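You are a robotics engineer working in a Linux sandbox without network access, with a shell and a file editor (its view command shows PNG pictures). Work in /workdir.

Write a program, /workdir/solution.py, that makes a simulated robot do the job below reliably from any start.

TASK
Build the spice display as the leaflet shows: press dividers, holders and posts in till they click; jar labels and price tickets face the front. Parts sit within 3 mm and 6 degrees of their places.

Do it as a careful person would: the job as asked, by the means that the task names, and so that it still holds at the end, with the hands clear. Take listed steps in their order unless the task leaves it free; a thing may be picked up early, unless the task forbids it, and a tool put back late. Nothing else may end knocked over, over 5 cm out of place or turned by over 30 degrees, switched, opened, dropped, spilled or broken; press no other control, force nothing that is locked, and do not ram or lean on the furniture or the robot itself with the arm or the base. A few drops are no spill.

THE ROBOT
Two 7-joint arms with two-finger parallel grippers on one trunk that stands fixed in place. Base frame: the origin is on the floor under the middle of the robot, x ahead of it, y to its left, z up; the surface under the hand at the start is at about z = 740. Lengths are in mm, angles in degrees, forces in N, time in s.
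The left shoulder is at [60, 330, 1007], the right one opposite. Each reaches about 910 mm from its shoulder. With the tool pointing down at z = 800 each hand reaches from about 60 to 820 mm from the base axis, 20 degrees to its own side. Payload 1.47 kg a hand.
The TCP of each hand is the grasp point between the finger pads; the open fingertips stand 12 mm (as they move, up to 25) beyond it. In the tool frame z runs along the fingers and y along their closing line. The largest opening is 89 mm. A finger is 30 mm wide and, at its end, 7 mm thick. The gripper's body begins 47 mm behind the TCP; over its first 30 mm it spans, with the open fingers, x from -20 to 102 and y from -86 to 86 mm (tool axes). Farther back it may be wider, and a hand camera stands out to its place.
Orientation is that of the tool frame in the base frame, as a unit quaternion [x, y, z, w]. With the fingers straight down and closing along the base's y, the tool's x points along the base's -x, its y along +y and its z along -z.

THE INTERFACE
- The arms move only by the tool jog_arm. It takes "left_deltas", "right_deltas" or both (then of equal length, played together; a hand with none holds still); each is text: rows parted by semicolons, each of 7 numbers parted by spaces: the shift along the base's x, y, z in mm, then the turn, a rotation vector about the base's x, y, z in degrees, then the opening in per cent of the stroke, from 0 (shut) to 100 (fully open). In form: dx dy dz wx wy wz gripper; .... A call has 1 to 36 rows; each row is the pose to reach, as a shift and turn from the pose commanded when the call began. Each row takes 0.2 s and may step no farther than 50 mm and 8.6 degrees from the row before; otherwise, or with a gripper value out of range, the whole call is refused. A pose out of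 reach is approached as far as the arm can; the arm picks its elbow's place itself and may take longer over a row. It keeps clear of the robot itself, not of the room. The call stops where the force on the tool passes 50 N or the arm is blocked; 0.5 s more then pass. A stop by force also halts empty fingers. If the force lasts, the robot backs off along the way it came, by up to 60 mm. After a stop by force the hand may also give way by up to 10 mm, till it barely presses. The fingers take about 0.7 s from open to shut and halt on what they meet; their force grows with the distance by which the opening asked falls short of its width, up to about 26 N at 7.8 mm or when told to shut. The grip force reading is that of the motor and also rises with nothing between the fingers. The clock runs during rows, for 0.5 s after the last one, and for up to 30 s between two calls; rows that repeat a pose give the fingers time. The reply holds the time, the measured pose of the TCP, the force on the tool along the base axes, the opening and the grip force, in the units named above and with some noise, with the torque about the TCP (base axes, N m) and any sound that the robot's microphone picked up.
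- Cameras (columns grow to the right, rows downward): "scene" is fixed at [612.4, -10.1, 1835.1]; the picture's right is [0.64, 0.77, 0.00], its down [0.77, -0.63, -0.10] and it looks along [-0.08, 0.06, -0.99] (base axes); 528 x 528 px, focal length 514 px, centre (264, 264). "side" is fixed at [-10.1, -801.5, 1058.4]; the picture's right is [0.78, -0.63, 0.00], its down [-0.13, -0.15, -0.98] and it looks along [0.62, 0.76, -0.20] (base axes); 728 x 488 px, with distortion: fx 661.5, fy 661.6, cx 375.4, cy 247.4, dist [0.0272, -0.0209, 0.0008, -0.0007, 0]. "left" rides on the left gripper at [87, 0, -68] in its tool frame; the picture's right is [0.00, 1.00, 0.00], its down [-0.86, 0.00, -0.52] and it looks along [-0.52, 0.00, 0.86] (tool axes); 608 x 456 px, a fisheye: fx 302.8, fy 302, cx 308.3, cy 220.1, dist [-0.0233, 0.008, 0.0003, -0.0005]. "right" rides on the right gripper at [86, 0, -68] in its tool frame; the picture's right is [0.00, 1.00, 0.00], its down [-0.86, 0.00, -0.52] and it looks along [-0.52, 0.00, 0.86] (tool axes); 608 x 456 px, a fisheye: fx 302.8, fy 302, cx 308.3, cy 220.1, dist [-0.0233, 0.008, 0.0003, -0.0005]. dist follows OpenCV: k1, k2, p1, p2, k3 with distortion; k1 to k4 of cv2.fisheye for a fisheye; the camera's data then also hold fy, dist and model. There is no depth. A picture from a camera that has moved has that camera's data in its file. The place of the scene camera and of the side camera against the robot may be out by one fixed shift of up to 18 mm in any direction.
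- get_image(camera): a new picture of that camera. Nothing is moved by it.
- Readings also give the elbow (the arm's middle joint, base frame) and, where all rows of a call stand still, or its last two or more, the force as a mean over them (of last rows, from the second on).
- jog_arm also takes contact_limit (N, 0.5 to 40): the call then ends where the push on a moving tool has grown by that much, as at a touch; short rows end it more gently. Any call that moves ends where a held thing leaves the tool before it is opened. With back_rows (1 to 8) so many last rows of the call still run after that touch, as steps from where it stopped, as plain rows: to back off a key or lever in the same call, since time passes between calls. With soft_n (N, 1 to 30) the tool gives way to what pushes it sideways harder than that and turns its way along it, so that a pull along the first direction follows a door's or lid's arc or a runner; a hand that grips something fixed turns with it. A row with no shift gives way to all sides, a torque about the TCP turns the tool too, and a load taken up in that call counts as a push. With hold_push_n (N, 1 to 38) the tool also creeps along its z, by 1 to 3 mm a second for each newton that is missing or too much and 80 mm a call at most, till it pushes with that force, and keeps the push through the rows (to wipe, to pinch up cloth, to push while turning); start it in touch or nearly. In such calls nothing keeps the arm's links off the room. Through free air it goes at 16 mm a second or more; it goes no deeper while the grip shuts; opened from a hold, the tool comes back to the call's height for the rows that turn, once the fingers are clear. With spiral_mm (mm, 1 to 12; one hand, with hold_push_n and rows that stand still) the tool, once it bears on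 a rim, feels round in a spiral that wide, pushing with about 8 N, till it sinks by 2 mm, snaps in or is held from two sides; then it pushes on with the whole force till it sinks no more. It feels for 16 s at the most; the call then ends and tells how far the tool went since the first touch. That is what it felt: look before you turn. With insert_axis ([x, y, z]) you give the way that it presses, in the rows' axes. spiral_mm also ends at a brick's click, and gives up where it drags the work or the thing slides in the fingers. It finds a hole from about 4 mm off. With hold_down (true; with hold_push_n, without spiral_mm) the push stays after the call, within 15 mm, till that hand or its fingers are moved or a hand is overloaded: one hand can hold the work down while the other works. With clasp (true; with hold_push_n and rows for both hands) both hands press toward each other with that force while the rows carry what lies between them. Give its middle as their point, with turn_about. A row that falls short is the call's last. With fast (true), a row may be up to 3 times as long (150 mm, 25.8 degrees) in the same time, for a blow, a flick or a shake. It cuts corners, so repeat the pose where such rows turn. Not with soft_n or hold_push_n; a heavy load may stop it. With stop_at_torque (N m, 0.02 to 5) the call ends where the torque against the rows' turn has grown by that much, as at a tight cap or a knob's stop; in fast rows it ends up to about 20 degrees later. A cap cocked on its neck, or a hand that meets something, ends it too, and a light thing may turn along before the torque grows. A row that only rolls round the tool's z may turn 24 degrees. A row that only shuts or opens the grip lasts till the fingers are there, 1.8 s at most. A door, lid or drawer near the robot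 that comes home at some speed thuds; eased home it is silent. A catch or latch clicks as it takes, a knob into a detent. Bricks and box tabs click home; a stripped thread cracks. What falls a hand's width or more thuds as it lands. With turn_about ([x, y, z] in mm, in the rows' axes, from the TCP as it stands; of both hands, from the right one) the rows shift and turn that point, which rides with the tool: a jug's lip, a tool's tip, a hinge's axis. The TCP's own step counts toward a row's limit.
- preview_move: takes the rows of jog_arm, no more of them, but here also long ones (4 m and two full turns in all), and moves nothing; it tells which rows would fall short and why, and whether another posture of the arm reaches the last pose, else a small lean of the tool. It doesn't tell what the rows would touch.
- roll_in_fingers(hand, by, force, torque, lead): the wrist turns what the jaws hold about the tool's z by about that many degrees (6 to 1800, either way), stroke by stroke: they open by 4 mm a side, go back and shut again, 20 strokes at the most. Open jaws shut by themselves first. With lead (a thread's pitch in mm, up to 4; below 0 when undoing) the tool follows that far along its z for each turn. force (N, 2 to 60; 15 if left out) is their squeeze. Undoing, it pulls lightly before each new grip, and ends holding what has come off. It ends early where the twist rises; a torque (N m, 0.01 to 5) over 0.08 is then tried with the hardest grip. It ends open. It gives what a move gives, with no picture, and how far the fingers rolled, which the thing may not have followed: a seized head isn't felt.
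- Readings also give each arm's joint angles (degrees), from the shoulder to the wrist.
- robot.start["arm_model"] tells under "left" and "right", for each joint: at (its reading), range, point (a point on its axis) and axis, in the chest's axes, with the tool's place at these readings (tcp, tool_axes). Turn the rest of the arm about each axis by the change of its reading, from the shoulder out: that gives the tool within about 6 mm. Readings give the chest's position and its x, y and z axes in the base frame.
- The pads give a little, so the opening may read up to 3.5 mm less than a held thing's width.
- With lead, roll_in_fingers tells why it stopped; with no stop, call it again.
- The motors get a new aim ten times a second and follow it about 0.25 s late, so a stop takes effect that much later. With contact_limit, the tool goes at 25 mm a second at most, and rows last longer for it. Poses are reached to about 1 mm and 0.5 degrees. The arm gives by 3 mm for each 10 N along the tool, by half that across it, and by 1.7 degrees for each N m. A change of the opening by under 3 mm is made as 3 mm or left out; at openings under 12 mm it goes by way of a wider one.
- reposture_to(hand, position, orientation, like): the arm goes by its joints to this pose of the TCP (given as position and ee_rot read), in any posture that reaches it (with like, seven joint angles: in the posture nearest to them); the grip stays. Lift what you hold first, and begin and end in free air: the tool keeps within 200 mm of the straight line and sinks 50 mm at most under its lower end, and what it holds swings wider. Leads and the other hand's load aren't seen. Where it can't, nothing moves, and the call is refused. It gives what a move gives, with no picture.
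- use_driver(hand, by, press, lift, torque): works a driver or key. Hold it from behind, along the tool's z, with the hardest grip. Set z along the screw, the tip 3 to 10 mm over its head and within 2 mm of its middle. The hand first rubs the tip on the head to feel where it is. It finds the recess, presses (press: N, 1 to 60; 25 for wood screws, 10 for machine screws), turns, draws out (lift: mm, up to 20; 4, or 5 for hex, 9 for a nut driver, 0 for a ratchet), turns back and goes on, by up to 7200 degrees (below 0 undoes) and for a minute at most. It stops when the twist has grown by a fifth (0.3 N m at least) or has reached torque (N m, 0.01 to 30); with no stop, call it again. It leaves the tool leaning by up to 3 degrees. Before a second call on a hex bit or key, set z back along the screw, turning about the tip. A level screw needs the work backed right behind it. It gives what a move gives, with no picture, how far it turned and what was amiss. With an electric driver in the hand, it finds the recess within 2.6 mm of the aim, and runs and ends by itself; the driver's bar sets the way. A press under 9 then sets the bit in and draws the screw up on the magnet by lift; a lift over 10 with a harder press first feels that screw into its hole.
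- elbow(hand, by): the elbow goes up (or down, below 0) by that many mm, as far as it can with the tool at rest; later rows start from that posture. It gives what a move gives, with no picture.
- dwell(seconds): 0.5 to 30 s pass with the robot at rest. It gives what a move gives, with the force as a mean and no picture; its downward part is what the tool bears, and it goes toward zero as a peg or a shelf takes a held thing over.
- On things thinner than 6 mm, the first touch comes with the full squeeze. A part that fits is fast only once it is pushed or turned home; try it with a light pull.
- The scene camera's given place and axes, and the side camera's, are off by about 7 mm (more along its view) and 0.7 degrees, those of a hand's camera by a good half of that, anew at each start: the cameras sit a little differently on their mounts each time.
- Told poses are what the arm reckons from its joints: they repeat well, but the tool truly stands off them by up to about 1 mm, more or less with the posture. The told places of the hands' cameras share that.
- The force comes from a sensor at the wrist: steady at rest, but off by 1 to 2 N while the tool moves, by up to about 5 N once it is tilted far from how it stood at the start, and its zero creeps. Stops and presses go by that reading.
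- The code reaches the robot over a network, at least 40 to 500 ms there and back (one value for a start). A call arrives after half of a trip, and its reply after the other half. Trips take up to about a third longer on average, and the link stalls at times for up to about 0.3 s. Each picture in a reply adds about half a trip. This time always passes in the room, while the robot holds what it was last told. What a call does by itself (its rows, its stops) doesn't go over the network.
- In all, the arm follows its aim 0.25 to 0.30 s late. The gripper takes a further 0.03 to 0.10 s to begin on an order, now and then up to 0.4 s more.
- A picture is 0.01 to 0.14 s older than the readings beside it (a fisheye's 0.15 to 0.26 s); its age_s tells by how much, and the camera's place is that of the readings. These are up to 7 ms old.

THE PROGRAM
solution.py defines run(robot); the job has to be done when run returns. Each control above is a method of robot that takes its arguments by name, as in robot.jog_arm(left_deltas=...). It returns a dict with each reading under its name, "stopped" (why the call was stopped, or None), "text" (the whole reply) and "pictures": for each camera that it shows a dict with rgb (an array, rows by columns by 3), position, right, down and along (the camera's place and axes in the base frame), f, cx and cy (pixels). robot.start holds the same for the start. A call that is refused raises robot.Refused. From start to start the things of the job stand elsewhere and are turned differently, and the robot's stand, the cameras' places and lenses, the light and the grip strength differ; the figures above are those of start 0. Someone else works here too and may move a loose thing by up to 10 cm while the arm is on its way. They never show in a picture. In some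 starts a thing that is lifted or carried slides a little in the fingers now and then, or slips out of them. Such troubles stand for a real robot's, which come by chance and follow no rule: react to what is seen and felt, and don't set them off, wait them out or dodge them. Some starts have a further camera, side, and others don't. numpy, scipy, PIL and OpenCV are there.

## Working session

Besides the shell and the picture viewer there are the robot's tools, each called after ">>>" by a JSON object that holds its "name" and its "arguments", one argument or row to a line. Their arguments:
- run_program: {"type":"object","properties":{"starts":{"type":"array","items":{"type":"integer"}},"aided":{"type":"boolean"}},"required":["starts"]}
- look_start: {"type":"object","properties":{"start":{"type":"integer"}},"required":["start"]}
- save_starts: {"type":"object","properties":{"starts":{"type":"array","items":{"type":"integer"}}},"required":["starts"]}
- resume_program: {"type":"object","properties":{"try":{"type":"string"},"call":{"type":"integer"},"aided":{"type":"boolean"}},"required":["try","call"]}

Start 0 reads:
t: 0.0
left_position: [439.9, 143.0, 1013.5]
left_ee_rot: [0.0, 1.0, 0.0, 0.0]
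left_contact_force: [0.0, 0.0, 0.0]
left_ft_torque: [0.0, 0.0, 0.0]
left_finger_gap: 88.8
left_finger_force: 0.0
left_joint angles: [40.1, -10.6, -12.8, 120.3, -2.5, 70.0, -151.7]
left_elbow: [65.0, 340.8, 1304.2]
right_position: [425.0, -183.3, 1071.0]
right_ee_rot: [0.0, 1.0, 0.0, 0.001]
right_contact_force: [0.0, 0.0, 0.0]
right_ft_torque: [0.0, 0.0, 0.0]
right_finger_gap: 88.8
right_finger_force: 0.1
right_joint angles: [82.6, -27.8, -47.8, 116.1, -20.4, 83.7, -139.3]
right_elbow: [85.0, -439.1, 1282.9]
chest position: [-0.0, -0.0, 1007.1]
chest axes: [[1.0, 0.0004, 0.0], [-0.0004, 1.0, 0.0], [0.0, 0.0, 1.0]]
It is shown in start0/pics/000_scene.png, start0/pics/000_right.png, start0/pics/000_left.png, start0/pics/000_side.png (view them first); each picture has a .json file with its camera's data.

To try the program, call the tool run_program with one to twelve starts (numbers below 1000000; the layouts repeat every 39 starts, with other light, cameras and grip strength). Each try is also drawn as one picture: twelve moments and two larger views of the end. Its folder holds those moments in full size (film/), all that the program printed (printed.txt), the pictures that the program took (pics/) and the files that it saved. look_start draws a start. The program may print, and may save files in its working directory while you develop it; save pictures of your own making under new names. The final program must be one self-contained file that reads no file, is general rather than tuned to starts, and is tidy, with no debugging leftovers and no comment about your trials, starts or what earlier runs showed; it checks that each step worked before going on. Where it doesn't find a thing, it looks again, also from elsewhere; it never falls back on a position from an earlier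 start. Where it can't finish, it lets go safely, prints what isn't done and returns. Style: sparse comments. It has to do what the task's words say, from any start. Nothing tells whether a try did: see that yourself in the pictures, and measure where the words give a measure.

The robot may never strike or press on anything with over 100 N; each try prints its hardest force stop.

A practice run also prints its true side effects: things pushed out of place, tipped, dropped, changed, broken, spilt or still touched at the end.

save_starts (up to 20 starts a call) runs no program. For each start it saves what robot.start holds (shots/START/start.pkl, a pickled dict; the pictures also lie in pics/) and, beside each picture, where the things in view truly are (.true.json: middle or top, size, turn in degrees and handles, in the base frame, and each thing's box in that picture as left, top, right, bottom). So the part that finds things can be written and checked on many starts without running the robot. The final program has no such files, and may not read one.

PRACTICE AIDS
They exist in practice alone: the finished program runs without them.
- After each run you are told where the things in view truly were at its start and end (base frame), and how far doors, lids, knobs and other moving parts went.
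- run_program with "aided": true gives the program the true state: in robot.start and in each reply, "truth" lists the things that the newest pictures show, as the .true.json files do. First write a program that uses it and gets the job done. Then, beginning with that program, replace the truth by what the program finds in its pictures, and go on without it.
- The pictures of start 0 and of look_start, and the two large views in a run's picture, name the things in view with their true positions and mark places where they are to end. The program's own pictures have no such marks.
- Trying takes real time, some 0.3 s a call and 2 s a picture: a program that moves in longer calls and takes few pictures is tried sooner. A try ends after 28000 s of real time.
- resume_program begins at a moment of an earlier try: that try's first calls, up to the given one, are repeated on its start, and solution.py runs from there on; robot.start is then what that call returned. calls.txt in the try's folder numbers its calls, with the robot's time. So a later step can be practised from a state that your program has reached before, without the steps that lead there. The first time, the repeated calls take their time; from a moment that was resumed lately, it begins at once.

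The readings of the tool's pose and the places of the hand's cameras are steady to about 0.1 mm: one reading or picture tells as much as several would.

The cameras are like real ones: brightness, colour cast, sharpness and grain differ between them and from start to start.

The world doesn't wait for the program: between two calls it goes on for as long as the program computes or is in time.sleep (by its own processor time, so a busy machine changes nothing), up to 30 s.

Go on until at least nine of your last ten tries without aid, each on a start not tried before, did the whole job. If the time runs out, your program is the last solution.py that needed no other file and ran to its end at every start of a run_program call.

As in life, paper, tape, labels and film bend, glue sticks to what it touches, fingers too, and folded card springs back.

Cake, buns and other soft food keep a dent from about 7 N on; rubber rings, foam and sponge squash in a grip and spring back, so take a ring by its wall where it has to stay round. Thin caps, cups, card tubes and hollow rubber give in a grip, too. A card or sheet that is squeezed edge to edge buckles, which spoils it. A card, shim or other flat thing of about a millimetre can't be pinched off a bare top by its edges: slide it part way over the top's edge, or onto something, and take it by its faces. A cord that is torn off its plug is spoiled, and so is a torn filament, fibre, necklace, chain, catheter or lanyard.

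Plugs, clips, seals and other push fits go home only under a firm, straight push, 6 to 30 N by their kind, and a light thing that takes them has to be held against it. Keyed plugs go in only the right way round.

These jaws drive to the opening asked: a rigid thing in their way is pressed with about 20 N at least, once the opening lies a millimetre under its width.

```bash
cd /workdir; ls -laR . | head -60; nproc; free -g; python3 -c "import numpy, scipy, cv2, PIL; print(numpy.__version__, scipy.__version__, cv2.__version__, PIL.__version__)"; python3 --version; pip list 2>/dev/null
```

```text
.:
total 16
drwxr-xr-x  4 agent agent 4096 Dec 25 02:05 .
drwxr-xr-x 22 root  root  4096 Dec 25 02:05 ..
drwxr-xr-x  2 agent agent 4096 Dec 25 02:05 pics
drwxr-xr-x  3 agent agent 4096 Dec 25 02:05 start0

./pics:
total 8
drwxr-xr-x 2 agent agent 4096 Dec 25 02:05 .
drwxr-xr-x 4 agent agent 4096 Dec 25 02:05 ..

./start0:
total 12
drwxr-xr-x 3 agent agent 4096 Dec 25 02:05 .
drwxr-xr-x 4 agent agent 4096 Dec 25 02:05 ..
drwxr-xr-x 2 agent agent 4096 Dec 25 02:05 pics

./start0/pics:
total 1756
drwxr-xr-x 2 agent agent   4096 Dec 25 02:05 .
drwxr-xr-x 3 agent agent   4096 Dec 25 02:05 ..
-rw-r--r-- 1 agent agent    271 Jan  1  1970 000_left.json
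-rw-r--r-- 1 agent agent 437458 Jan  1  1970 000_left.png
-rw-r--r-- 1 agent agent    270 Jan  1  1970 000_right.json
-rw-r--r-- 1 agent agent 432953 Jan  1  1970 000_right.png
-rw-r--r-- 1 agent agent    193 Jan  1  1970 000_scene.json
-rw-r--r-- 1 agent agent 396896 Jan  1  1970 000_scene.png
-rw-r--r-- 1 agent agent    275 Jan  1  1970 000_side.json
-rw-r--r-- 1 agent agent 502421 Jan  1  1970 000_side.png
2
               total        used        free      shared  buff/cache   available
Mem:               3           0           3           0           0           3
Swap:              0           0           0
2.3.5 1.16.1 4.12.0 12.3.0
Python 3.13.15
```

View /workdir/start0/pics/000_scene.png

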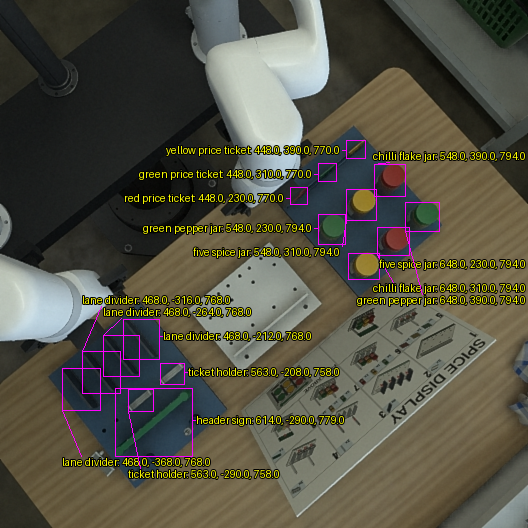

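View /workdir/start0/pics/000_right.png

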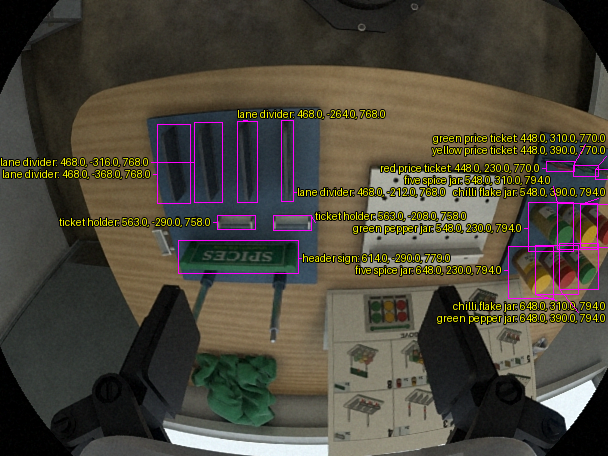

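View /workdir/start0/pics/000_left.png

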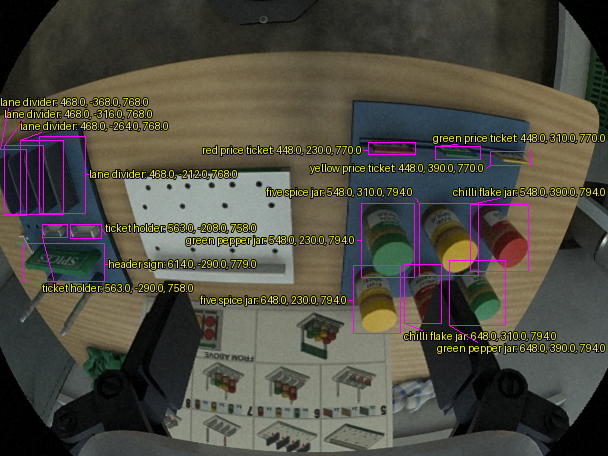

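View /workdir/start0/pics/000_side.png

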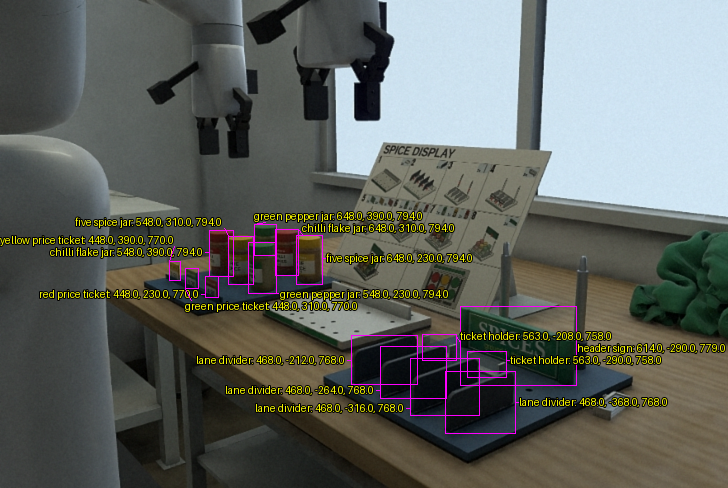

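>>> {"name": "save_starts", "arguments": {
  "starts": [0,1,2,3,4,5,6,7,8,9,10,11,12,13,14,15,16,17,18,19]
}}

```text
shots/0: start.pkl, pics/000_scene.true.json, pics/000_right.true.json, pics/000_left.true.json, pics/000_side.true.json
shots/1: start.pkl, pics/000_scene.true.json, pics/000_right.true.json, pics/000_left.true.json, pics/000_side.true.json
shots/2: start.pkl, pics/000_scene.true.json, pics/000_right.true.json, pics/000_left.true.json, pics/000_side.true.json
shots/3: start.pkl, pics/000_scene.true.json, pics/000_right.true.json, pics/000_left.true.json, pics/000_side.true.json
shots/4: start.pkl, pics/000_scene.true.json, pics/000_right.true.json, pics/000_left.true.json, pics/000_side.true.json
shots/5: start.pkl, pics/000_scene.true.json, pics/000_right.true.json, pics/000_left.true.json, pics/000_side.true.json
shots/6: start.pkl, pics/000_scene.true.json, pics/000_right.true.json, pics/000_left.true.json, pics/000_side.true.json
shots/7: start.pkl, pics/000_scene.true.json, pics/000_right.true.json, pics/000_left.true.json, pics/000_side.true.json
shots/8: start.pkl, pics/000_scene.true.json, pics/000_right.true.json, pics/000_left.true.json, pics/000_side.true.json
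shots/9: start.pkl, pics/000_scene.true.json, pics/000_right.true.json, pics/000_left.true.json, pics/000_side.true.json
shots/10: start.pkl, pics/000_scene.true.json, pics/000_right.true.json, pics/000_left.true.json, pics/000_side.true.json
shots/11: start.pkl, pics/000_scene.true.json, pics/000_right.true.json, pics/000_left.true.json, pics/000_side.true.json
shots/12: start.pkl, pics/000_scene.true.json, pics/000_right.true.json, pics/000_left.true.json, pics/000_side.true.json
shots/13: start.pkl, pics/000_scene.true.json, pics/000_right.true.json, pics/000_left.true.json, pics/000_side.true.json
shots/14: start.pkl, pics/000_scene.true.json, pics/000_right.true.json, pics/000_left.true.json, pics/000_side.true.json
shots/15: start.pkl, pics/000_scene.true.json, pics/000_right.true.json, pics/000_left.true.json, pics/000_side.true.json
shots/16: start.pkl, pics/000_scene.true.json, pics/000_right.true.json, pics/000_left.true.json, pics/000_side.true.json
shots/17: start.pkl, pics/000_scene.true.json, pics/000_right.true.json, pics/000_left.true.json, pics/000_side.true.json
shots/18: start.pkl, pics/000_scene.true.json, pics/000_right.true.json, pics/000_left.true.json, pics/000_side.true.json
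shots/19: start.pkl, pics/000_scene.true.json, pics/000_right.true.json, pics/000_left.true.json, pics/000_side.true.json
```

```bash
cd /workdir; cat start0/pics/*.json; ls -R shots | head -40
```

```text
{"position": [353.2, 144.3, 1081.8], "right": [0.0007, 1.0, -0.0002], "down": [0.8555, -0.0005, 0.5177], "along": [0.5177, -0.0005, -0.8555], "f": 302.8, "cx": 308.3, "cy": 220.1, "fy": 302.0, "dist": [-0.0233, 0.008, 0.0003, -0.0005], "model": "fisheye", "age_s": 0.202}{"position": [338.4, -180.6, 1138.1], "right": [0.0013, 1.0, -0.0001], "down": [0.8551, -0.001, 0.5185], "along": [0.5185, -0.0007, -0.8551], "f": 302.8, "cx": 308.3, "cy": 220.1, "fy": 302.0, "dist": [-0.0233, 0.008, 0.0003, -0.0005], "model": "fisheye", "age_s": 0.23}{"position": [612.4, -10.1, 1835.1], "right": [0.6376, 0.7704, 0.0], "down": [0.7665, -0.6344, -0.0999], "along": [-0.077, 0.0637, -0.995], "f": 514.0, "cx": 264.0, "cy": 264.0, "age_s": 0.122}{"position": [-10.1, -801.5, 1058.4], "right": [0.7751, -0.6319, 0.0], "down": [-0.126, -0.1546, -0.9799], "along": [0.6192, 0.7595, -0.1995], "f": 661.5, "cx": 375.4, "cy": 247.4, "fy": 661.6, "dist": [0.0272, -0.0209, 0.0008, -0.0007, 0], "model": "radial", "age_s": 0.124}shots:
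0
1
10
11
12
13
14
15
16
17
18
19
2
3
4
5
6
7
8
9

shots/0:
pics
start.pkl

shots/0/pics:
000_left.json
000_left.png
000_left.true.json
000_right.json
000_right.png
000_right.true.json
000_scene.json
000_scene.png
000_scene.true.json
000_side.json
000_side.png
000_side.true.json
```

```bash
cd /workdir; cat shots/0/pics/000_scene.true.json; echo; cat shots/0/pics/000_right.true.json | head -c 1500; python3 -c "
import pickle
d=pickle.load(open('shots/0/start.pkl','rb'))
for k,v in d.items():
    if k=='pictures':
        for c,p in v.items(): print(c,{a:(b if a!='rgb' else b.shape) for a,b in p.items()})
    else: print(k,v)
"
```

```text
{"time_s": 0.0, "things": [{"name": "header sign", "centre": [614.0, -290.0, 779.0], "size": [178.0, 18.0, 55.0], "yaw": -90.0, "tilt": 0, "foot_top_z": [752.0, 807.0], "box": [115, 388, 192, 456]}, {"name": "red price ticket", "centre": [448.0, 230.0, 770.0], "size": [44.0, 2.0, 36.0], "yaw": -90.0, "tilt": 0, "foot_top_z": [752.0, 788.0], "box": [290, 187, 307, 204]}, {"name": "chilli flake jar", "centre": [648.0, 310.0, 794.0], "size": [46.0, 46.0, 84.0], "yaw": -76.0, "tilt": 0, "foot_top_z": [752.0, 836.0], "box": [377, 227, 409, 255]}, {"name": "chilli flake jar", "centre": [548.0, 390.0, 794.0], "size": [46.0, 46.0, 84.0], "yaw": -112.0, "tilt": 0, "foot_top_z": [752.0, 836.0], "box": [374, 164, 405, 196]}, {"name": "yellow price ticket", "centre": [448.0, 390.0, 770.0], "size": [44.0, 2.0, 36.0], "yaw": -90.0, "tilt": 0, "foot_top_z": [752.0, 788.0], "box": [346, 140, 365, 158]}, {"name": "five spice jar", "centre": [648.0, 230.0, 794.0], "size": [46.0, 46.0, 84.0], "yaw": -82.0, "tilt": 0, "foot_top_z": [752.0, 836.0], "box": [348, 253, 379, 279]}, {"name": "five spice jar", "centre": [548.0, 310.0, 794.0], "size": [46.0, 46.0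, 84.0], "yaw": -65.0, "tilt": 0, "foot_top_z": [752.0, 836.0], "box": [346, 189, 376, 220]}, {"name": "green price ticket", "centre": [448.0, 310.0, 770.0], "size": [44.0, 2.0, 36.0], "yaw": -90.0, "tilt": 0, "foot_top_z": [752.0, 788.0], "box": [318, 163, 336, 181]}, {"name": "green pepper jar", "centre": [648.0, 390.0, 794.0], "size": [46.0, 46.0, 84.0], "yaw": -100.0, "tilt": 0, "foot_top_z": [752.0, 836.0], "box": [405, 202, 439, 231]}, {"name": "green pepper jar", "centre": [548.0, 230.0, 794.0], "size": [46.0, 46.0, 84.0], "yaw": -107.0, "tilt": 0, "foot_top_z": [752.0, 836.0], "box": [318, 214, 345, 244]}, {"name": "lane divider", "centre": [468.0, -212.0, 768.0], "size": [9.0, 100.0, 48.0], "yaw": -90.0, "tilt": 0, "foot_top_z": [744.0, 792.0], "box": [123, 319, 159, 359]}, {"name": "lane divider", "centre": [468.0, -264.0, 768.0], "size": [9.0, 100.0, 48.0], "yaw": -90.0, "tilt": 0, "foot_top_z": [744.0, 792.0], "box": [103, 335, 139, 376]}, {"name": "lane divider", "centre": [468.0, -316.0, 768.0], "size": [9.0, 100.0, 48.0], "yaw": -90.0, "tilt": 0, "foot_top_z": [744.0, 792.0], "box": [82, 351, 120, 393]}, {"name": "lane divider", "centre": [468.0, -368.0, 768.0], "size": [9.0, 100.0, 48.0], "yaw": -90.0, "tilt": 0, "foot_top_z": [744.0, 792.0], "box": [62, 368, 100, 410]}, {"name": "ticket holder", "centre": [563.0, -208.0, 758.0], "size": [52.0, 12.0, 28.0], "yaw": -90.0, "tilt": 0, "foot_top_z": [744.0, 772.0], "box": [160, 363, 184, 384]}, {"name": "ticket holder", "centre": [563.0, -290.0, 758.0], "size": [52.0, 12.0, 28.0], "yaw": -90.0, "tilt": 0, "foot_top_z": [744.0, 772.0], "box": [128, 389, 153, 411]}]}
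{"time_s": 0.0, "things": [{"name": "header sign", "centre": [614.0, -290.0, 779.0], "size": [178.0, 18.0, 55.0], "yaw": -90.0, "tilt": 0, "foot_top_z": [752.0, 807.0], "box": [178, 240, 298, 273]}, {"name": "red price ticket", "centre": [448.0, 230.0, 770.0], "size": [44.0, 2.0, 36.0], "yaw": -90.0, "tilt": 0, "foot_top_z": [752.0, 788.0], "box": [546, 161, 574, 171]}, {"name": "chilli flake jar", "centre": [648.0, 310.0, 794.0], "size": [46.0, 46.0, 84.0], "yaw": -76.0, "tilt": 0, "foot_top_z": [752.0, 836.0], "box": [535, 245, 578, 294]}, {"name": "chilli flake jar", "centre": [548.0, 390.0, 794.0], "size": [46.0, 46.0, 84.0], "yaw": -112.0, "tilt": 0, "foot_top_z": [752.0, 836.0], "box": [580, 204, 616, 247]}, {"name": "yellow price ticket", "centre": [448.0, 390.0, 770.0], "size": [44.0, 2.0, 36.0], "yaw": -90.0, "tilt": 0, "foot_top_z": [752.0, 788.0], "box": [595, 169, 617, 179]}, {"name": "five spice jar", "centre": [648.0, 230.0, 794.0], "size": [46.0, 46.0, 84.0], "yaw": -82.0, "tilt": 0, "foot_top_z": [752.0, 836.0], "box": [508, 246, 553, 298]}, {"name": "five spice jar", "centre": [548.0, 310.0, 794.0], "size": [46.0, 46.0, 84.0], "yaw": -65.0, "tilt": 0, "foot_top_z": [752.0, 836.0], "box": [557, 203, 597, 249]}, {"name": "green price ticket", "centre": [448.0, 310.0, 770.0], "size": [44.0, 2.0, 36.0], "yaw": -90.0, "tilt": 0, "foot_top_z": [752.0, 788.0], "box": [573, 165, 598, 176]}, {"name": "green pepper jar", "centre": [648.0, 390.0, 794.0], "size": [46.0, stopped None
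text t: 0.0
left_position: [439.9, 143.0, 1013.5]
left_ee_rot: [0.0, 1.0, 0.0, 0.0]
left_contact_force: [0.0, 0.0, 0.0]
left_ft_torque: [0.0, 0.0, 0.0]
left_finger_gap: 88.8
left_finger_force: 0.0
left_joint angles: [40.1, -10.6, -12.8, 120.3, -2.5, 70.0, -151.7]
left_elbow: [65.0, 340.8, 1304.2]
right_position: [425.0, -183.3, 1071.0]
right_ee_rot: [0.0, 1.0, 0.0, 0.001]
right_contact_force: [0.0, 0.0, 0.0]
right_ft_torque: [0.0, 0.0, 0.0]
right_finger_gap: 88.8
right_finger_force: 0.1
right_joint angles: [82.6, -27.8, -47.8, 116.1, -20.4, 83.7, -139.3]
right_elbow: [85.0, -439.1, 1282.9]
chest position: [-0.0, -0.0, 1007.1]
chest axes: [[1.0, 0.0004, 0.0], [-0.0004, 1.0, 0.0], [0.0, 0.0, 1.0]]
t 0.0
left_position [439.9, 143.0, 1013.5]
left_ee_rot [0.0, 1.0, 0.0, 0.0]
left_contact_force [0.0, 0.0, 0.0]
left_ft_torque [0.0, 0.0, 0.0]
left_finger_gap 88.8
left_finger_force 0.0
left_joint angles [40.1, -10.6, -12.8, 120.3, -2.5, 70.0, -151.7]
left_elbow [65.0, 340.8, 1304.2]
right_position [425.0, -183.3, 1071.0]
right_ee_rot [0.0, 1.0, 0.0, 0.001]
right_contact_force [0.0, 0.0, 0.0]
right_ft_torque [0.0, 0.0, 0.0]
right_finger_gap 88.8
right_finger_force 0.1
right_joint angles [82.6, -27.8, -47.8, 116.1, -20.4, 83.7, -139.3]
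right_elbow [85.0, -439.1, 1282.9]
chest position [-0.0, -0.0, 1007.1]
chest axes [[1.0, 0.0004, 0.0], [-0.0004, 1.0, 0.0], [0.0, 0.0, 1.0]]
scene {'position': array([ 612.4,  -10.1, 1835.1]), 'right': array([0.6376, 0.7704, 0.    ]), 'down': array([ 0.7665, -0.6344, -0.0999]), 'along': array([-0.077 ,  0.0637, -0.995 ]), 'f': 514.0, 'cx': 264.0, 'cy': 264.0, 'age_s': 0.122, 'rgb': (528, 528, 3)}
right {'position': array([ 338.4, -180.6, 1138.1]), 'right': array([ 1.3e-03,  1.0e+00, -1.0e-04]), 'down': array([ 0.8551, -0.001 ,  0.5185]), 'along': array([ 5.185e-01, -7.000e-04, -8.551e-01]), 'f': 302.8, 'cx': 308.3, 'cy': 220.1, 'fy': 302.0, 'dist': array([-0.0233,  0.008 ,  0.0003, -0.0005]), 'model': 'fisheye', 'age_s': 0.23, 'rgb': (456, 608, 3)}
left {'position': array([ 353.2,  144.3, 1081.8]), 'right': array([ 7.e-04,  1.e+00, -2.e-04]), 'down': array([ 8.555e-01, -5.000e-04,  5.177e-01]), 'along': array([ 5.177e-01, -5.000e-04, -8.555e-01]), 'f': 302.8, 'cx': 308.3, 'cy': 220.1, 'fy': 302.0, 'dist': array([-0.0233,  0.008 ,  0.0003, -0.0005]), 'model': 'fisheye', 'age_s': 0.202, 'rgb': (456, 608, 3)}
side {'position': array([ -10.1, -801.5, 1058.4]), 'right': array([ 0.7751, -0.6319,  0.    ]), 'down': array([-0.126 , -0.1546, -0.9799]), 'along': array([ 0.6192,  0.7595, -0.1995]), 'f': 661.5, 'cx': 375.4, 'cy': 247.4, 'fy': 661.6, 'dist': array([ 0.0272, -0.0209,  0.0008, -0.0007,  0.    ]), 'model': 'radial', 'age_s': 0.124, 'rgb': (488, 728, 3)}
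arm_model {'left': {'at': [40.06, -10.57, -12.82, 120.29, -2.49, 70.03, -151.69], 'range': [[-175.0, 175.0], [-116.0, 118.0], [-175.0, 175.0], [-3.0, 181.0], [-175.0, 175.0], [-95.0, 178.0], [-175.0, 175.0]], 'point': [[60.0, 330.0, 0.0], [60.0, 330.0, 0.0], [18.9, 364.6, 288.0], [64.9, 341.1, 297.4], [373.2, 178.9, 253.3], [373.2, 178.9, 253.3], [440.1, 142.9, 156.3]], 'axis': [[0.0, 0.0, -1.0], [0.6436, 0.7654, 0.0], [0.1404, -0.1181, -0.983], [0.4606, 0.8867, -0.0407], [-0.8276, 0.4456, 0.3414], [0.4741, 0.8805, 0.0001], [-0.0002, 0.0, 1.0]], 'slides': [False, False, False, False, False, False, False], 'tcp': [440.1, 142.9, 6.5], 'tool_axes': [[-1.0, -0.0002, -0.0002], [-0.0002, 1.0, 0.0], [0.0002, 0.0, -1.0]]}, 'right': {'at': [82.65, -27.79, -47.83, 116.15, -20.38, 83.7, -139.35], 'range': [[-175.0, 175.0], [-116.0, 118.0], [-175.0, 175.0], [-3.0, 181.0], [-175.0, 175.0], [-95.0, 178.0], [-175.0, 175.0]], 'point': [[60.0, -330.0, 0.0], [60.0, -330.0, 0.0], [42.5, -465.5, 259.2], [85.1, -439.5, 275.6], [367.0, -233.1, 310.6], [367.0, -233.1, 310.6], [424.8, -183.6, 213.6]], 'axis': [[0.0, 0.0, 1.0], [-0.9918, 0.128, 0.0], [-0.0597, -0.4623, 0.8847], [-0.5819, 0.7362, 0.3455], [0.7544, 0.6474, -0.109], [-0.6513, 0.7588, -0.0007], [0.001, 0.0, -1.0]], 'slides': [False, False, False, False, False, False, False], 'tcp': [424.9, -183.6, 63.8], 'tool_axes': [[-1.0, 0.0002, -0.001], [0.0002, 1.0, 0.0], [0.001, 0.0, -1.0]]}}
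```

>>> {"name": "save_starts", "arguments": {
  "starts": [20,21,22,23,24,25,26,27,28,29,30,31,32,33,34,35,36,37,38]
}}

```text
shots/20: start.pkl, pics/000_scene.true.json, pics/000_right.true.json, pics/000_left.true.json, pics/000_side.true.json
shots/21: start.pkl, pics/000_scene.true.json, pics/000_right.true.json, pics/000_left.true.json, pics/000_side.true.json
shots/22: start.pkl, pics/000_scene.true.json, pics/000_right.true.json, pics/000_left.true.json, pics/000_side.true.json
shots/23: start.pkl, pics/000_scene.true.json, pics/000_right.true.json, pics/000_left.true.json, pics/000_side.true.json
shots/24: start.pkl, pics/000_scene.true.json, pics/000_right.true.json, pics/000_left.true.json, pics/000_side.true.json
shots/25: start.pkl, pics/000_scene.true.json, pics/000_right.true.json, pics/000_left.true.json, pics/000_side.true.json
shots/26: start.pkl, pics/000_scene.true.json, pics/000_right.true.json, pics/000_left.true.json, pics/000_side.true.json
shots/27: start.pkl, pics/000_scene.true.json, pics/000_right.true.json, pics/000_left.true.json, pics/000_side.true.json
shots/28: start.pkl, pics/000_scene.true.json, pics/000_right.true.json, pics/000_left.true.json, pics/000_side.true.json
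shots/29: start.pkl, pics/000_scene.true.json, pics/000_right.true.json, pics/000_left.true.json, pics/000_side.true.json
shots/30: start.pkl, pics/000_scene.true.json, pics/000_right.true.json, pics/000_left.true.json, pics/000_side.true.json
shots/31: start.pkl, pics/000_scene.true.json, pics/000_right.true.json, pics/000_left.true.json, pics/000_side.true.json
shots/32: start.pkl, pics/000_scene.true.json, pics/000_right.true.json, pics/000_left.true.json, pics/000_side.true.json
shots/33: start.pkl, pics/000_scene.true.json, pics/000_right.true.json, pics/000_left.true.json, pics/000_side.true.json
shots/34: start.pkl, pics/000_scene.true.json, pics/000_right.true.json, pics/000_left.true.json, pics/000_side.true.json
shots/35: start.pkl, pics/000_scene.true.json, pics/000_right.true.json, pics/000_left.true.json, pics/000_side.true.json
shots/36: start.pkl, pics/000_scene.true.json, pics/000_right.true.json, pics/000_left.true.json, pics/000_side.true.json
shots/37: start.pkl, pics/000_scene.true.json, pics/000_right.true.json, pics/000_left.true.json, pics/000_side.true.json
shots/38: start.pkl, pics/000_scene.true.json, pics/000_right.true.json, pics/000_left.true.json, pics/000_side.true.json
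```

```bash
cd /workdir; mkdir -p dev view; cat > dev/mont.py <<'E'
import pickle, numpy as np, cv2, sys, json
from PIL import Image
def load(s): return pickle.load(open(f'shots/{s}/start.pkl','rb'))
for cam in ['scene','left','right']:
  for blk in range(0,39,12):
    ims=[]
    for s in range(blk,min(blk+12,39)):
        im=load(s)['pictures'][cam]['rgb'].astype(np.uint8).copy()
        im=cv2.resize(im,(480,480) if cam=='scene' else (480,360),interpolation=cv2.INTER_AREA)
        cv2.putText(im,str(s),(5,25),0,0.8,(255,255,0),2)
        ims.append(im)
    while len(ims)%4: ims.append(np.zeros_like(ims[0]))
    Image.fromarray(np.vstack([np.hstack(ims[i:i+4]) for i in range(0,len(ims),4)])).save(f'view/m_{cam}_{blk}.png')
for s in range(39):
    d=load(s)
    T={}
    for c in d['pictures']:
        for t in json.load(open(f'shots/{s}/pics/000_{c}.true.json'))['things']:
            T[(t['name'],tuple(t['centre']))]=t
    print(s,list(d['pictures']),d['left_position'],d['right_position'],d['chest position'],len(T))
    if s<8:
        for k in sorted(T): print('   ',k,T[k]['size'],T[k]['yaw'],T[k]['tilt'])
E
python3 dev/mont.py
```

```text
0 ['scene', 'right', 'left', 'side'] [439.9, 143.0, 1013.5] [425.0, -183.3, 1071.0] [-0.0, -0.0, 1007.1] 16
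    ('chilli flake jar', (548.0, 390.0, 794.0)) [46.0, 46.0, 84.0] -112.0 0
    ('chilli flake jar', (648.0, 310.0, 794.0)) [46.0, 46.0, 84.0] -76.0 0
    ('five spice jar', (548.0, 310.0, 794.0)) [46.0, 46.0, 84.0] -65.0 0
    ('five spice jar', (648.0, 230.0, 794.0)) [46.0, 46.0, 84.0] -82.0 0
    ('green pepper jar', (548.0, 230.0, 794.0)) [46.0, 46.0, 84.0] -107.0 0
    ('green pepper jar', (648.0, 390.0, 794.0)) [46.0, 46.0, 84.0] -100.0 0
    ('green price ticket', (448.0, 310.0, 770.0)) [44.0, 2.0, 36.0] -90.0 0
    ('header sign', (614.0, -290.0, 779.0)) [178.0, 18.0, 55.0] -90.0 0
    ('lane divider', (468.0, -368.0, 768.0)) [9.0, 100.0, 48.0] -90.0 0
    ('lane divider', (468.0, -316.0, 768.0)) [9.0, 100.0, 48.0] -90.0 0
    ('lane divider', (468.0, -264.0, 768.0)) [9.0, 100.0, 48.0] -90.0 0
    ('lane divider', (468.0, -212.0, 768.0)) [9.0, 100.0, 48.0] -90.0 0
    ('red price ticket', (448.0, 230.0, 770.0)) [44.0, 2.0, 36.0] -90.0 0
    ('ticket holder', (563.0, -290.0, 758.0)) [52.0, 12.0, 28.0] -90.0 0
    ('ticket holder', (563.0, -208.0, 758.0)) [52.0, 12.0, 28.0] -90.0 0
    ('yellow price ticket', (448.0, 390.0, 770.0)) [44.0, 2.0, 36.0] -90.0 0
1 ['scene', 'right', 'left', 'side'] [452.4, 246.3, 1053.2] [442.9, -134.3, 1055.0] [-0.2, 0.2, 1007.0] 16
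    ('chilli flake jar', (598.0, 440.0, 794.0)) [46.0, 46.0, 84.0] -112.0 0
    ('chilli flake jar', (698.0, 360.0, 794.0)) [46.0, 46.0, 84.0] -76.0 0
    ('five spice jar', (598.0, 360.0, 794.0)) [46.0, 46.0, 84.0] -65.0 0
    ('five spice jar', (698.0, 280.0, 794.0)) [46.0, 46.0, 84.0] -82.0 0
    ('green pepper jar', (598.0, 280.0, 794.0)) [46.0, 46.0, 84.0] -107.0 0
    ('green pepper jar', (698.0, 440.0, 794.0)) [46.0, 46.0, 84.0] -100.0 0
    ('green price ticket', (498.0, 360.0, 770.0)) [44.0, 2.0, 36.0] -90.0 0
    ('header sign', (664.0, -240.0, 779.0)) [178.0, 18.0, 55.0] -90.0 0
    ('lane divider', (518.0, -318.0, 768.0)) [9.0, 100.0, 48.0] -90.0 0
    ('lane divider', (518.0, -266.0, 768.0)) [9.0, 100.0, 48.0] -90.0 0
    ('lane divider', (518.0, -214.0, 768.0)) [9.0, 100.0, 48.0] -90.0 0
    ('lane divider', (518.0, -162.0, 768.0)) [9.0, 100.0, 48.0] -90.0 0
    ('red price ticket', (498.0, 280.0, 770.0)) [44.0, 2.0, 36.0] -90.0 0
    ('ticket holder', (613.0, -158.0, 758.0)) [52.0, 12.0, 28.0] -90.0 0
    ('ticket holder', (689.0, -385.0, 746.0)) [52.0, 12.0, 28.0] -18.0 90
    ('yellow price ticket', (498.0, 440.0, 770.0)) [44.0, 2.0, 36.0] -90.0 0
2 ['scene', 'right', 'left', 'side'] [384.3, 74.8, 1067.7] [554.2, -331.4, 983.4] [-0.1, 0.1, 1007.1] 16
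    ('chilli flake jar', (634.0, 342.0, 794.0)) [46.0, 46.0, 84.0] -110.0 0
    ('chilli flake jar', (736.0, 265.0, 794.0)) [46.0, 46.0, 84.0] -74.0 0
    ('five spice jar', (636.0, 262.0, 794.0)) [46.0, 46.0, 84.0] -63.0 0
    ('five spice jar', (739.0, 185.0, 794.0)) [46.0, 46.0, 84.0] -80.0 0
    ('green pepper jar', (639.0, 182.0, 794.0)) [46.0, 46.0, 84.0] -105.0 0
    ('green pepper jar', (734.0, 344.0, 794.0)) [46.0, 46.0, 84.0] -98.0 0
    ('green price ticket', (536.0, 259.0, 770.0)) [44.0, 2.0, 36.0] -88.0 0
    ('header sign', (694.0, -336.0, 779.0)) [178.0, 18.0, 55.0] 90.0 0
    ('lane divider', (568.0, -418.0, 768.0)) [9.0, 100.0, 48.0] -90.0 0
    ('lane divider', (568.0, -366.0, 768.0)) [9.0, 100.0, 48.0] -90.0 0
    ('lane divider', (568.0, -314.0, 768.0)) [9.0, 100.0, 48.0] -90.0 0
    ('lane divider', (568.0, -262.0, 768.0)) [9.0, 100.0, 48.0] -90.0 0
    ('red price ticket', (539.0, 179.0, 770.0)) [44.0, 2.0, 36.0] -88.0 0
    ('ticket holder', (663.0, -340.0, 758.0)) [52.0, 12.0, 28.0] -90.0 0
    ('ticket holder', (703.0, -196.0, 746.0)) [52.0, 12.0, 28.0] 15.0 90
    ('yellow price ticket', (534.0, 339.0, 770.0)) [44.0, 2.0, 36.0] -88.0 0
3 ['scene', 'right', 'left', 'side'] [450.0, 220.4, 985.8] [503.0, -211.1, 981.6] [0.0, -0.1, 1007.0] 16
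    ('chilli flake jar', (598.0, 440.0, 794.0)) [46.0, 46.0, 84.0] -112.0 0
    ('chilli flake jar', (698.0, 360.0, 794.0)) [46.0, 46.0, 84.0] -76.0 0
    ('five spice jar', (598.0, 360.0, 794.0)) [46.0, 46.0, 84.0] -65.0 0
    ('five spice jar', (698.0, 280.0, 794.0)) [46.0, 46.0, 84.0] -82.0 0
    ('green pepper jar', (598.0, 280.0, 794.0)) [46.0, 46.0, 84.0] -107.0 0
    ('green pepper jar', (698.0, 440.0, 794.0)) [46.0, 46.0, 84.0] -100.0 0
    ('green price ticket', (498.0, 360.0, 770.0)) [44.0, 2.0, 36.0] -90.0 0
    ('header sign', (664.0, -240.0, 779.0)) [178.0, 18.0, 55.0] -90.0 0
    ('lane divider', (518.0, -318.0, 768.0)) [9.0, 100.0, 48.0] -90.0 0
    ('lane divider', (518.0, -266.0, 768.0)) [9.0, 100.0, 48.0] -90.0 0
    ('lane divider', (518.0, -214.0, 768.0)) [9.0, 100.0, 48.0] -90.0 0
    ('lane divider', (518.0, -162.0, 768.0)) [9.0, 100.0, 48.0] -90.0 0
    ('red price ticket', (498.0, 280.0, 770.0)) [44.0, 2.0, 36.0] -90.0 0
    ('ticket holder', (672.0, -382.0, 746.0)) [52.0, 12.0, 28.0] -11.0 90
    ('ticket holder', (711.0, -90.0, 746.0)) [52.0, 12.0, 28.0] 6.0 90
    ('yellow price ticket', (498.0, 440.0, 770.0)) [44.0, 2.0, 36.0] -90.0 0
4 ['scene', 'right', 'left', 'side'] [422.2, 189.9, 1043.8] [416.4, -201.4, 1063.7] [0.1, 0.2, 1007.0] 16
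    ('chilli flake jar', (498.0, 440.0, 794.0)) [46.0, 46.0, 84.0] -112.0 0
    ('chilli flake jar', (598.0, 360.0, 794.0)) [46.0, 46.0, 84.0] -76.0 0
    ('five spice jar', (498.0, 360.0, 794.0)) [46.0, 46.0, 84.0] -65.0 0
    ('five spice jar', (598.0, 280.0, 794.0)) [46.0, 46.0, 84.0] -82.0 0
    ('green pepper jar', (498.0, 280.0, 794.0)) [46.0, 46.0, 84.0] -107.0 0
    ('green pepper jar', (598.0, 440.0, 794.0)) [46.0, 46.0, 84.0] -100.0 0
    ('green price ticket', (398.0, 360.0, 770.0)) [44.0, 2.0, 36.0] -90.0 0
    ('header sign', (538.0, -159.0, 779.0)) [178.0, 18.0, 55.0] -70.0 0
    ('lane divider', (404.0, -181.0, 768.0)) [9.0, 100.0, 48.0] -78.0 0
    ('lane divider', (415.0, -232.0, 768.0)) [9.0, 100.0, 48.0] -78.0 0
    ('lane divider', (425.0, -282.0, 768.0)) [9.0, 100.0, 48.0] -78.0 0
    ('lane divider', (436.0, -333.0, 768.0)) [9.0, 100.0, 48.0] -78.0 0
    ('red price ticket', (398.0, 280.0, 770.0)) [44.0, 2.0, 36.0] -90.0 0
    ('ticket holder', (496.0, -157.0, 758.0)) [52.0, 12.0, 28.0] -78.0 0
    ('ticket holder', (513.0, -237.0, 758.0)) [52.0, 12.0, 28.0] -78.0 0
    ('yellow price ticket', (398.0, 440.0, 770.0)) [44.0, 2.0, 36.0] -90.0 0
5 ['scene', 'right', 'left', 'side'] [438.2, 148.7, 1060.6] [419.1, -195.9, 1039.3] [0.0, 0.0, 1006.9] 16
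    ('chilli flake jar', (598.0, 390.0, 794.0)) [46.0, 46.0, 84.0] -112.0 0
    ('chilli flake jar', (698.0, 310.0, 794.0)) [46.0, 46.0, 84.0] -76.0 0
    ('five spice jar', (598.0, 310.0, 794.0)) [46.0, 46.0, 84.0] -65.0 0
    ('five spice jar', (698.0, 230.0, 794.0)) [46.0, 46.0, 84.0] -82.0 0
    ('green pepper jar', (598.0, 230.0, 794.0)) [46.0, 46.0, 84.0] -107.0 0
    ('green pepper jar', (698.0, 390.0, 794.0)) [46.0, 46.0, 84.0] -100.0 0
    ('green price ticket', (498.0, 310.0, 770.0)) [44.0, 2.0, 36.0] -90.0 0
    ('header sign', (664.0, -290.0, 779.0)) [178.0, 18.0, 55.0] -90.0 0
    ('lane divider', (518.0, -368.0, 768.0)) [9.0, 100.0, 48.0] -90.0 0
    ('lane divider', (518.0, -316.0, 768.0)) [9.0, 100.0, 48.0] -90.0 0
    ('lane divider', (518.0, -264.0, 768.0)) [9.0, 100.0, 48.0] -90.0 0
    ('lane divider', (518.0, -212.0, 768.0)) [9.0, 100.0, 48.0] -90.0 0
    ('red price ticket', (498.0, 230.0, 770.0)) [44.0, 2.0, 36.0] -90.0 0
    ('ticket holder', (613.0, -290.0, 758.0)) [52.0, 12.0, 28.0] -90.0 0
    ('ticket holder', (613.0, -208.0, 758.0)) [52.0, 12.0, 28.0] -90.0 0
    ('yellow price ticket', (498.0, 390.0, 770.0)) [44.0, 2.0, 36.0] -90.0 0
6 ['scene', 'right', 'left', 'side'] [448.8, 253.5, 1058.0] [444.9, -127.5, 1022.1] [0.1, -0.0, 1007.0] 16
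    ('chilli flake jar', (548.0, 540.0, 794.0)) [46.0, 46.0, 84.0] -112.0 0
    ('chilli flake jar', (648.0, 460.0, 794.0)) [46.0, 46.0, 84.0] -76.0 0
    ('five spice jar', (548.0, 460.0, 794.0)) [46.0, 46.0, 84.0] -65.0 0
    ('five spice jar', (648.0, 380.0, 794.0)) [46.0, 46.0, 84.0] -82.0 0
    ('green pepper jar', (548.0, 380.0, 794.0)) [46.0, 46.0, 84.0] -107.0 0
    ('green pepper jar', (648.0, 540.0, 794.0)) [46.0, 46.0, 84.0] -100.0 0
    ('green price ticket', (448.0, 460.0, 770.0)) [44.0, 2.0, 36.0] -90.0 0
    ('header sign', (614.0, -140.0, 779.0)) [178.0, 18.0, 55.0] -90.0 0
    ('lane divider', (468.0, -218.0, 768.0)) [9.0, 100.0, 48.0] -90.0 0
    ('lane divider', (468.0, -166.0, 768.0)) [9.0, 100.0, 48.0] -90.0 0
    ('lane divider', (468.0, -114.0, 768.0)) [9.0, 100.0, 48.0] -90.0 0
    ('lane divider', (468.0, -62.0, 768.0)) [9.0, 100.0, 48.0] -90.0 0
    ('red price ticket', (448.0, 380.0, 770.0)) [44.0, 2.0, 36.0] -90.0 0
    ('ticket holder', (563.0, -140.0, 758.0)) [52.0, 12.0, 28.0] -90.0 0
    ('ticket holder', (563.0, -58.0, 758.0)) [52.0, 12.0, 28.0] -90.0 0
    ('yellow price ticket', (448.0, 540.0, 770.0)) [44.0, 2.0, 36.0] -90.0 0
7 ['scene', 'right', 'left', 'side'] [609.7, 250.3, 992.3] [426.6, -179.8, 1033.9] [-0.2, 0.2, 1007.1] 16
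    ('chilli flake jar', (548.0, 440.0, 794.0)) [46.0, 46.0, 84.0] -112.0 0
    ('chilli flake jar', (648.0, 360.0, 794.0)) [46.0, 46.0, 84.0] -76.0 0
    ('five spice jar', (548.0, 360.0, 794.0)) [46.0, 46.0, 84.0] -65.0 0
    ('five spice jar', (648.0, 280.0, 794.0)) [46.0, 46.0, 84.0] -82.0 0
    ('green pepper jar', (548.0, 280.0, 794.0)) [46.0, 46.0, 84.0] -107.0 0
    ('green pepper jar', (648.0, 440.0, 794.0)) [46.0, 46.0, 84.0] -100.0 0
    ('green price ticket', (448.0, 360.0, 770.0)) [44.0, 2.0, 36.0] -90.0 0
    ('header sign', (619.0, -186.0, 779.0)) [178.0, 18.0, 55.0] 77.0 0
    ('lane divider', (468.0, -318.0, 768.0)) [9.0, 100.0, 48.0] -90.0 0
    ('lane divider', (468.0, -266.0, 768.0)) [9.0, 100.0, 48.0] -90.0 0
    ('lane divider', (468.0, -214.0, 768.0)) [9.0, 100.0, 48.0] -90.0 0
    ('lane divider', (468.0, -162.0, 768.0)) [9.0, 100.0, 48.0] -90.0 0
    ('red price ticket', (448.0, 280.0, 770.0)) [44.0, 2.0, 36.0] -90.0 0
    ('ticket holder', (563.0, -240.0, 758.0)) [52.0, 12.0, 28.0] -90.0 0
    ('ticket holder', (563.0, -158.0, 758.0)) [52.0, 12.0, 28.0] -90.0 0
    ('yellow price ticket', (448.0, 440.0, 770.0)) [44.0, 2.0, 36.0] -90.0 0
8 ['scene', 'right', 'left', 'side'] [447.8, 259.1, 1009.9] [440.4, -142.3, 1056.8] [0.1, -0.0, 1007.1] 16
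9 ['scene', 'right', 'left', 'side'] [294.7, 654.9, 1051.0] [442.8, -134.2, 1061.9] [0.0, 0.0, 1007.2] 16
10 ['scene', 'right', 'left', 'side'] [444.6, 128.7, 1056.5] [409.6, -215.7, 1091.6] [0.1, 0.1, 1007.0] 16
11 ['scene', 'right', 'left', 'side'] [388.7, 251.3, 1091.9] [460.1, -55.8, 987.6] [-0.1, 0.1, 1007.0] 16
12 ['scene', 'right', 'left', 'side'] [378.3, 99.9, 1066.3] [398.9, -304.5, 1041.4] [-0.1, -0.1, 1007.0] 16
13 ['scene', 'right', 'left', 'side'] [449.0, 248.9, 988.8] [440.9, -139.4, 1041.0] [-0.2, 0.1, 1007.1] 16
14 ['scene', 'right', 'left', 'side'] [429.4, 173.3, 1000.5] [565.9, -276.3, 1002.2] [-0.0, 0.1, 1007.0] 16
15 ['scene', 'right', 'left', 'side'] [423.5, 187.1, 1031.9] [430.2, -170.8, 1023.5] [-0.1, -0.1, 1007.1] 16
16 ['scene', 'right', 'left', 'side'] [434.6, 159.0, 1006.5] [424.8, -184.3, 1029.8] [0.1, 0.1, 1007.1] 16
17 ['scene', 'right', 'left', 'side'] [446.7, 120.3, 1035.0] [413.0, -208.1, 1080.7] [0.0, 0.0, 1006.8] 16
18 ['scene', 'right', 'left', 'side'] [454.4, 88.0, 1007.9] [401.1, -231.7, 1084.4] [0.0, -0.1, 1007.0] 16
19 ['scene', 'right', 'left', 'side'] [407.6, 219.9, 1064.6] [470.3, -136.6, 1049.0] [0.1, -0.1, 1007.0] 16
20 ['scene', 'right', 'left', 'side'] [429.9, 171.5, 1032.5] [429.8, -171.8, 1017.5] [-0.0, 0.2, 1006.9] 16
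21 ['scene', 'right', 'left', 'side'] [417.3, 200.5, 1068.2] [432.9, -163.8, 1054.9] [0.0, 0.1, 1006.9] 16
22 ['scene', 'right', 'left', 'side'] [445.0, 126.8, 1005.3] [423.1, -188.1, 1059.7] [-0.2, -0.0, 1006.9] 16
23 ['scene', 'right', 'left', 'side'] [427.9, 176.4, 1001.6] [412.6, -209.9, 1026.1] [0.0, -0.1, 1006.9] 16
24 ['scene', 'right', 'left', 'side'] [447.5, 120.7, 1027.3] [426.1, -267.3, 1085.7] [-0.0, 0.1, 1007.1] 16
25 ['scene', 'right', 'left', 'side'] [444.7, 127.6, 1060.5] [445.3, -318.7, 992.5] [0.0, 0.1, 1007.0] 16
26 ['scene', 'right', 'left', 'side'] [461.7, 37.4, 993.3] [461.5, -481.5, 1009.6] [-0.0, 0.1, 1007.1] 16
27 ['scene', 'right', 'left', 'side'] [435.1, 310.9, 1003.9] [460.5, -46.3, 983.5] [-0.0, -0.1, 1007.1] 16
28 ['scene', 'right', 'left', 'side'] [370.7, 125.1, 1084.0] [396.0, -238.7, 1050.2] [0.0, 0.2, 1006.9] 16
29 ['scene', 'right', 'left', 'side'] [434.4, 159.6, 1013.3] [422.8, -186.8, 1066.7] [0.0, 0.2, 1007.1] 16
30 ['scene', 'right', 'left', 'side'] [355.1, 165.6, 1091.8] [363.8, -144.6, 1091.2] [0.1, 0.1, 1007.0] 16
31 ['scene', 'right', 'left', 'side'] [425.7, 300.2, 1005.0] [383.2, -78.7, 1089.6] [-0.0, 0.0, 1006.9] 16
32 ['scene', 'right', 'left', 'side'] [482.4, 269.6, 999.5] [428.8, -173.5, 1059.6] [-0.1, -0.2, 1007.0] 16
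33 ['scene', 'right', 'left', 'side'] [405.2, 223.7, 1090.2] [428.7, -174.2, 1019.9] [-0.0, -0.1, 1006.9] 16
34 ['scene', 'right', 'left', 'side'] [407.3, 219.5, 1065.1] [448.5, -116.2, 991.5] [-0.1, 0.1, 1007.1] 16
35 ['scene', 'right', 'left', 'side'] [428.6, 175.8, 1041.3] [372.5, -580.6, 1082.3] [0.0, -0.0, 1007.2] 16
36 ['scene', 'right', 'left', 'side'] [449.2, 241.4, 999.2] [428.6, -174.3, 1027.7] [0.0, -0.0, 1007.0] 16
37 ['scene', 'right', 'left', 'side'] [441.9, 137.7, 1047.3] [435.3, -158.3, 1033.1] [0.1, -0.2, 1007.1] 16
38 ['scene', 'right', 'left', 'side'] [427.8, 176.6, 1026.6] [435.9, -155.1, 1027.3] [0.1, 0.0, 1006.9] 16
```

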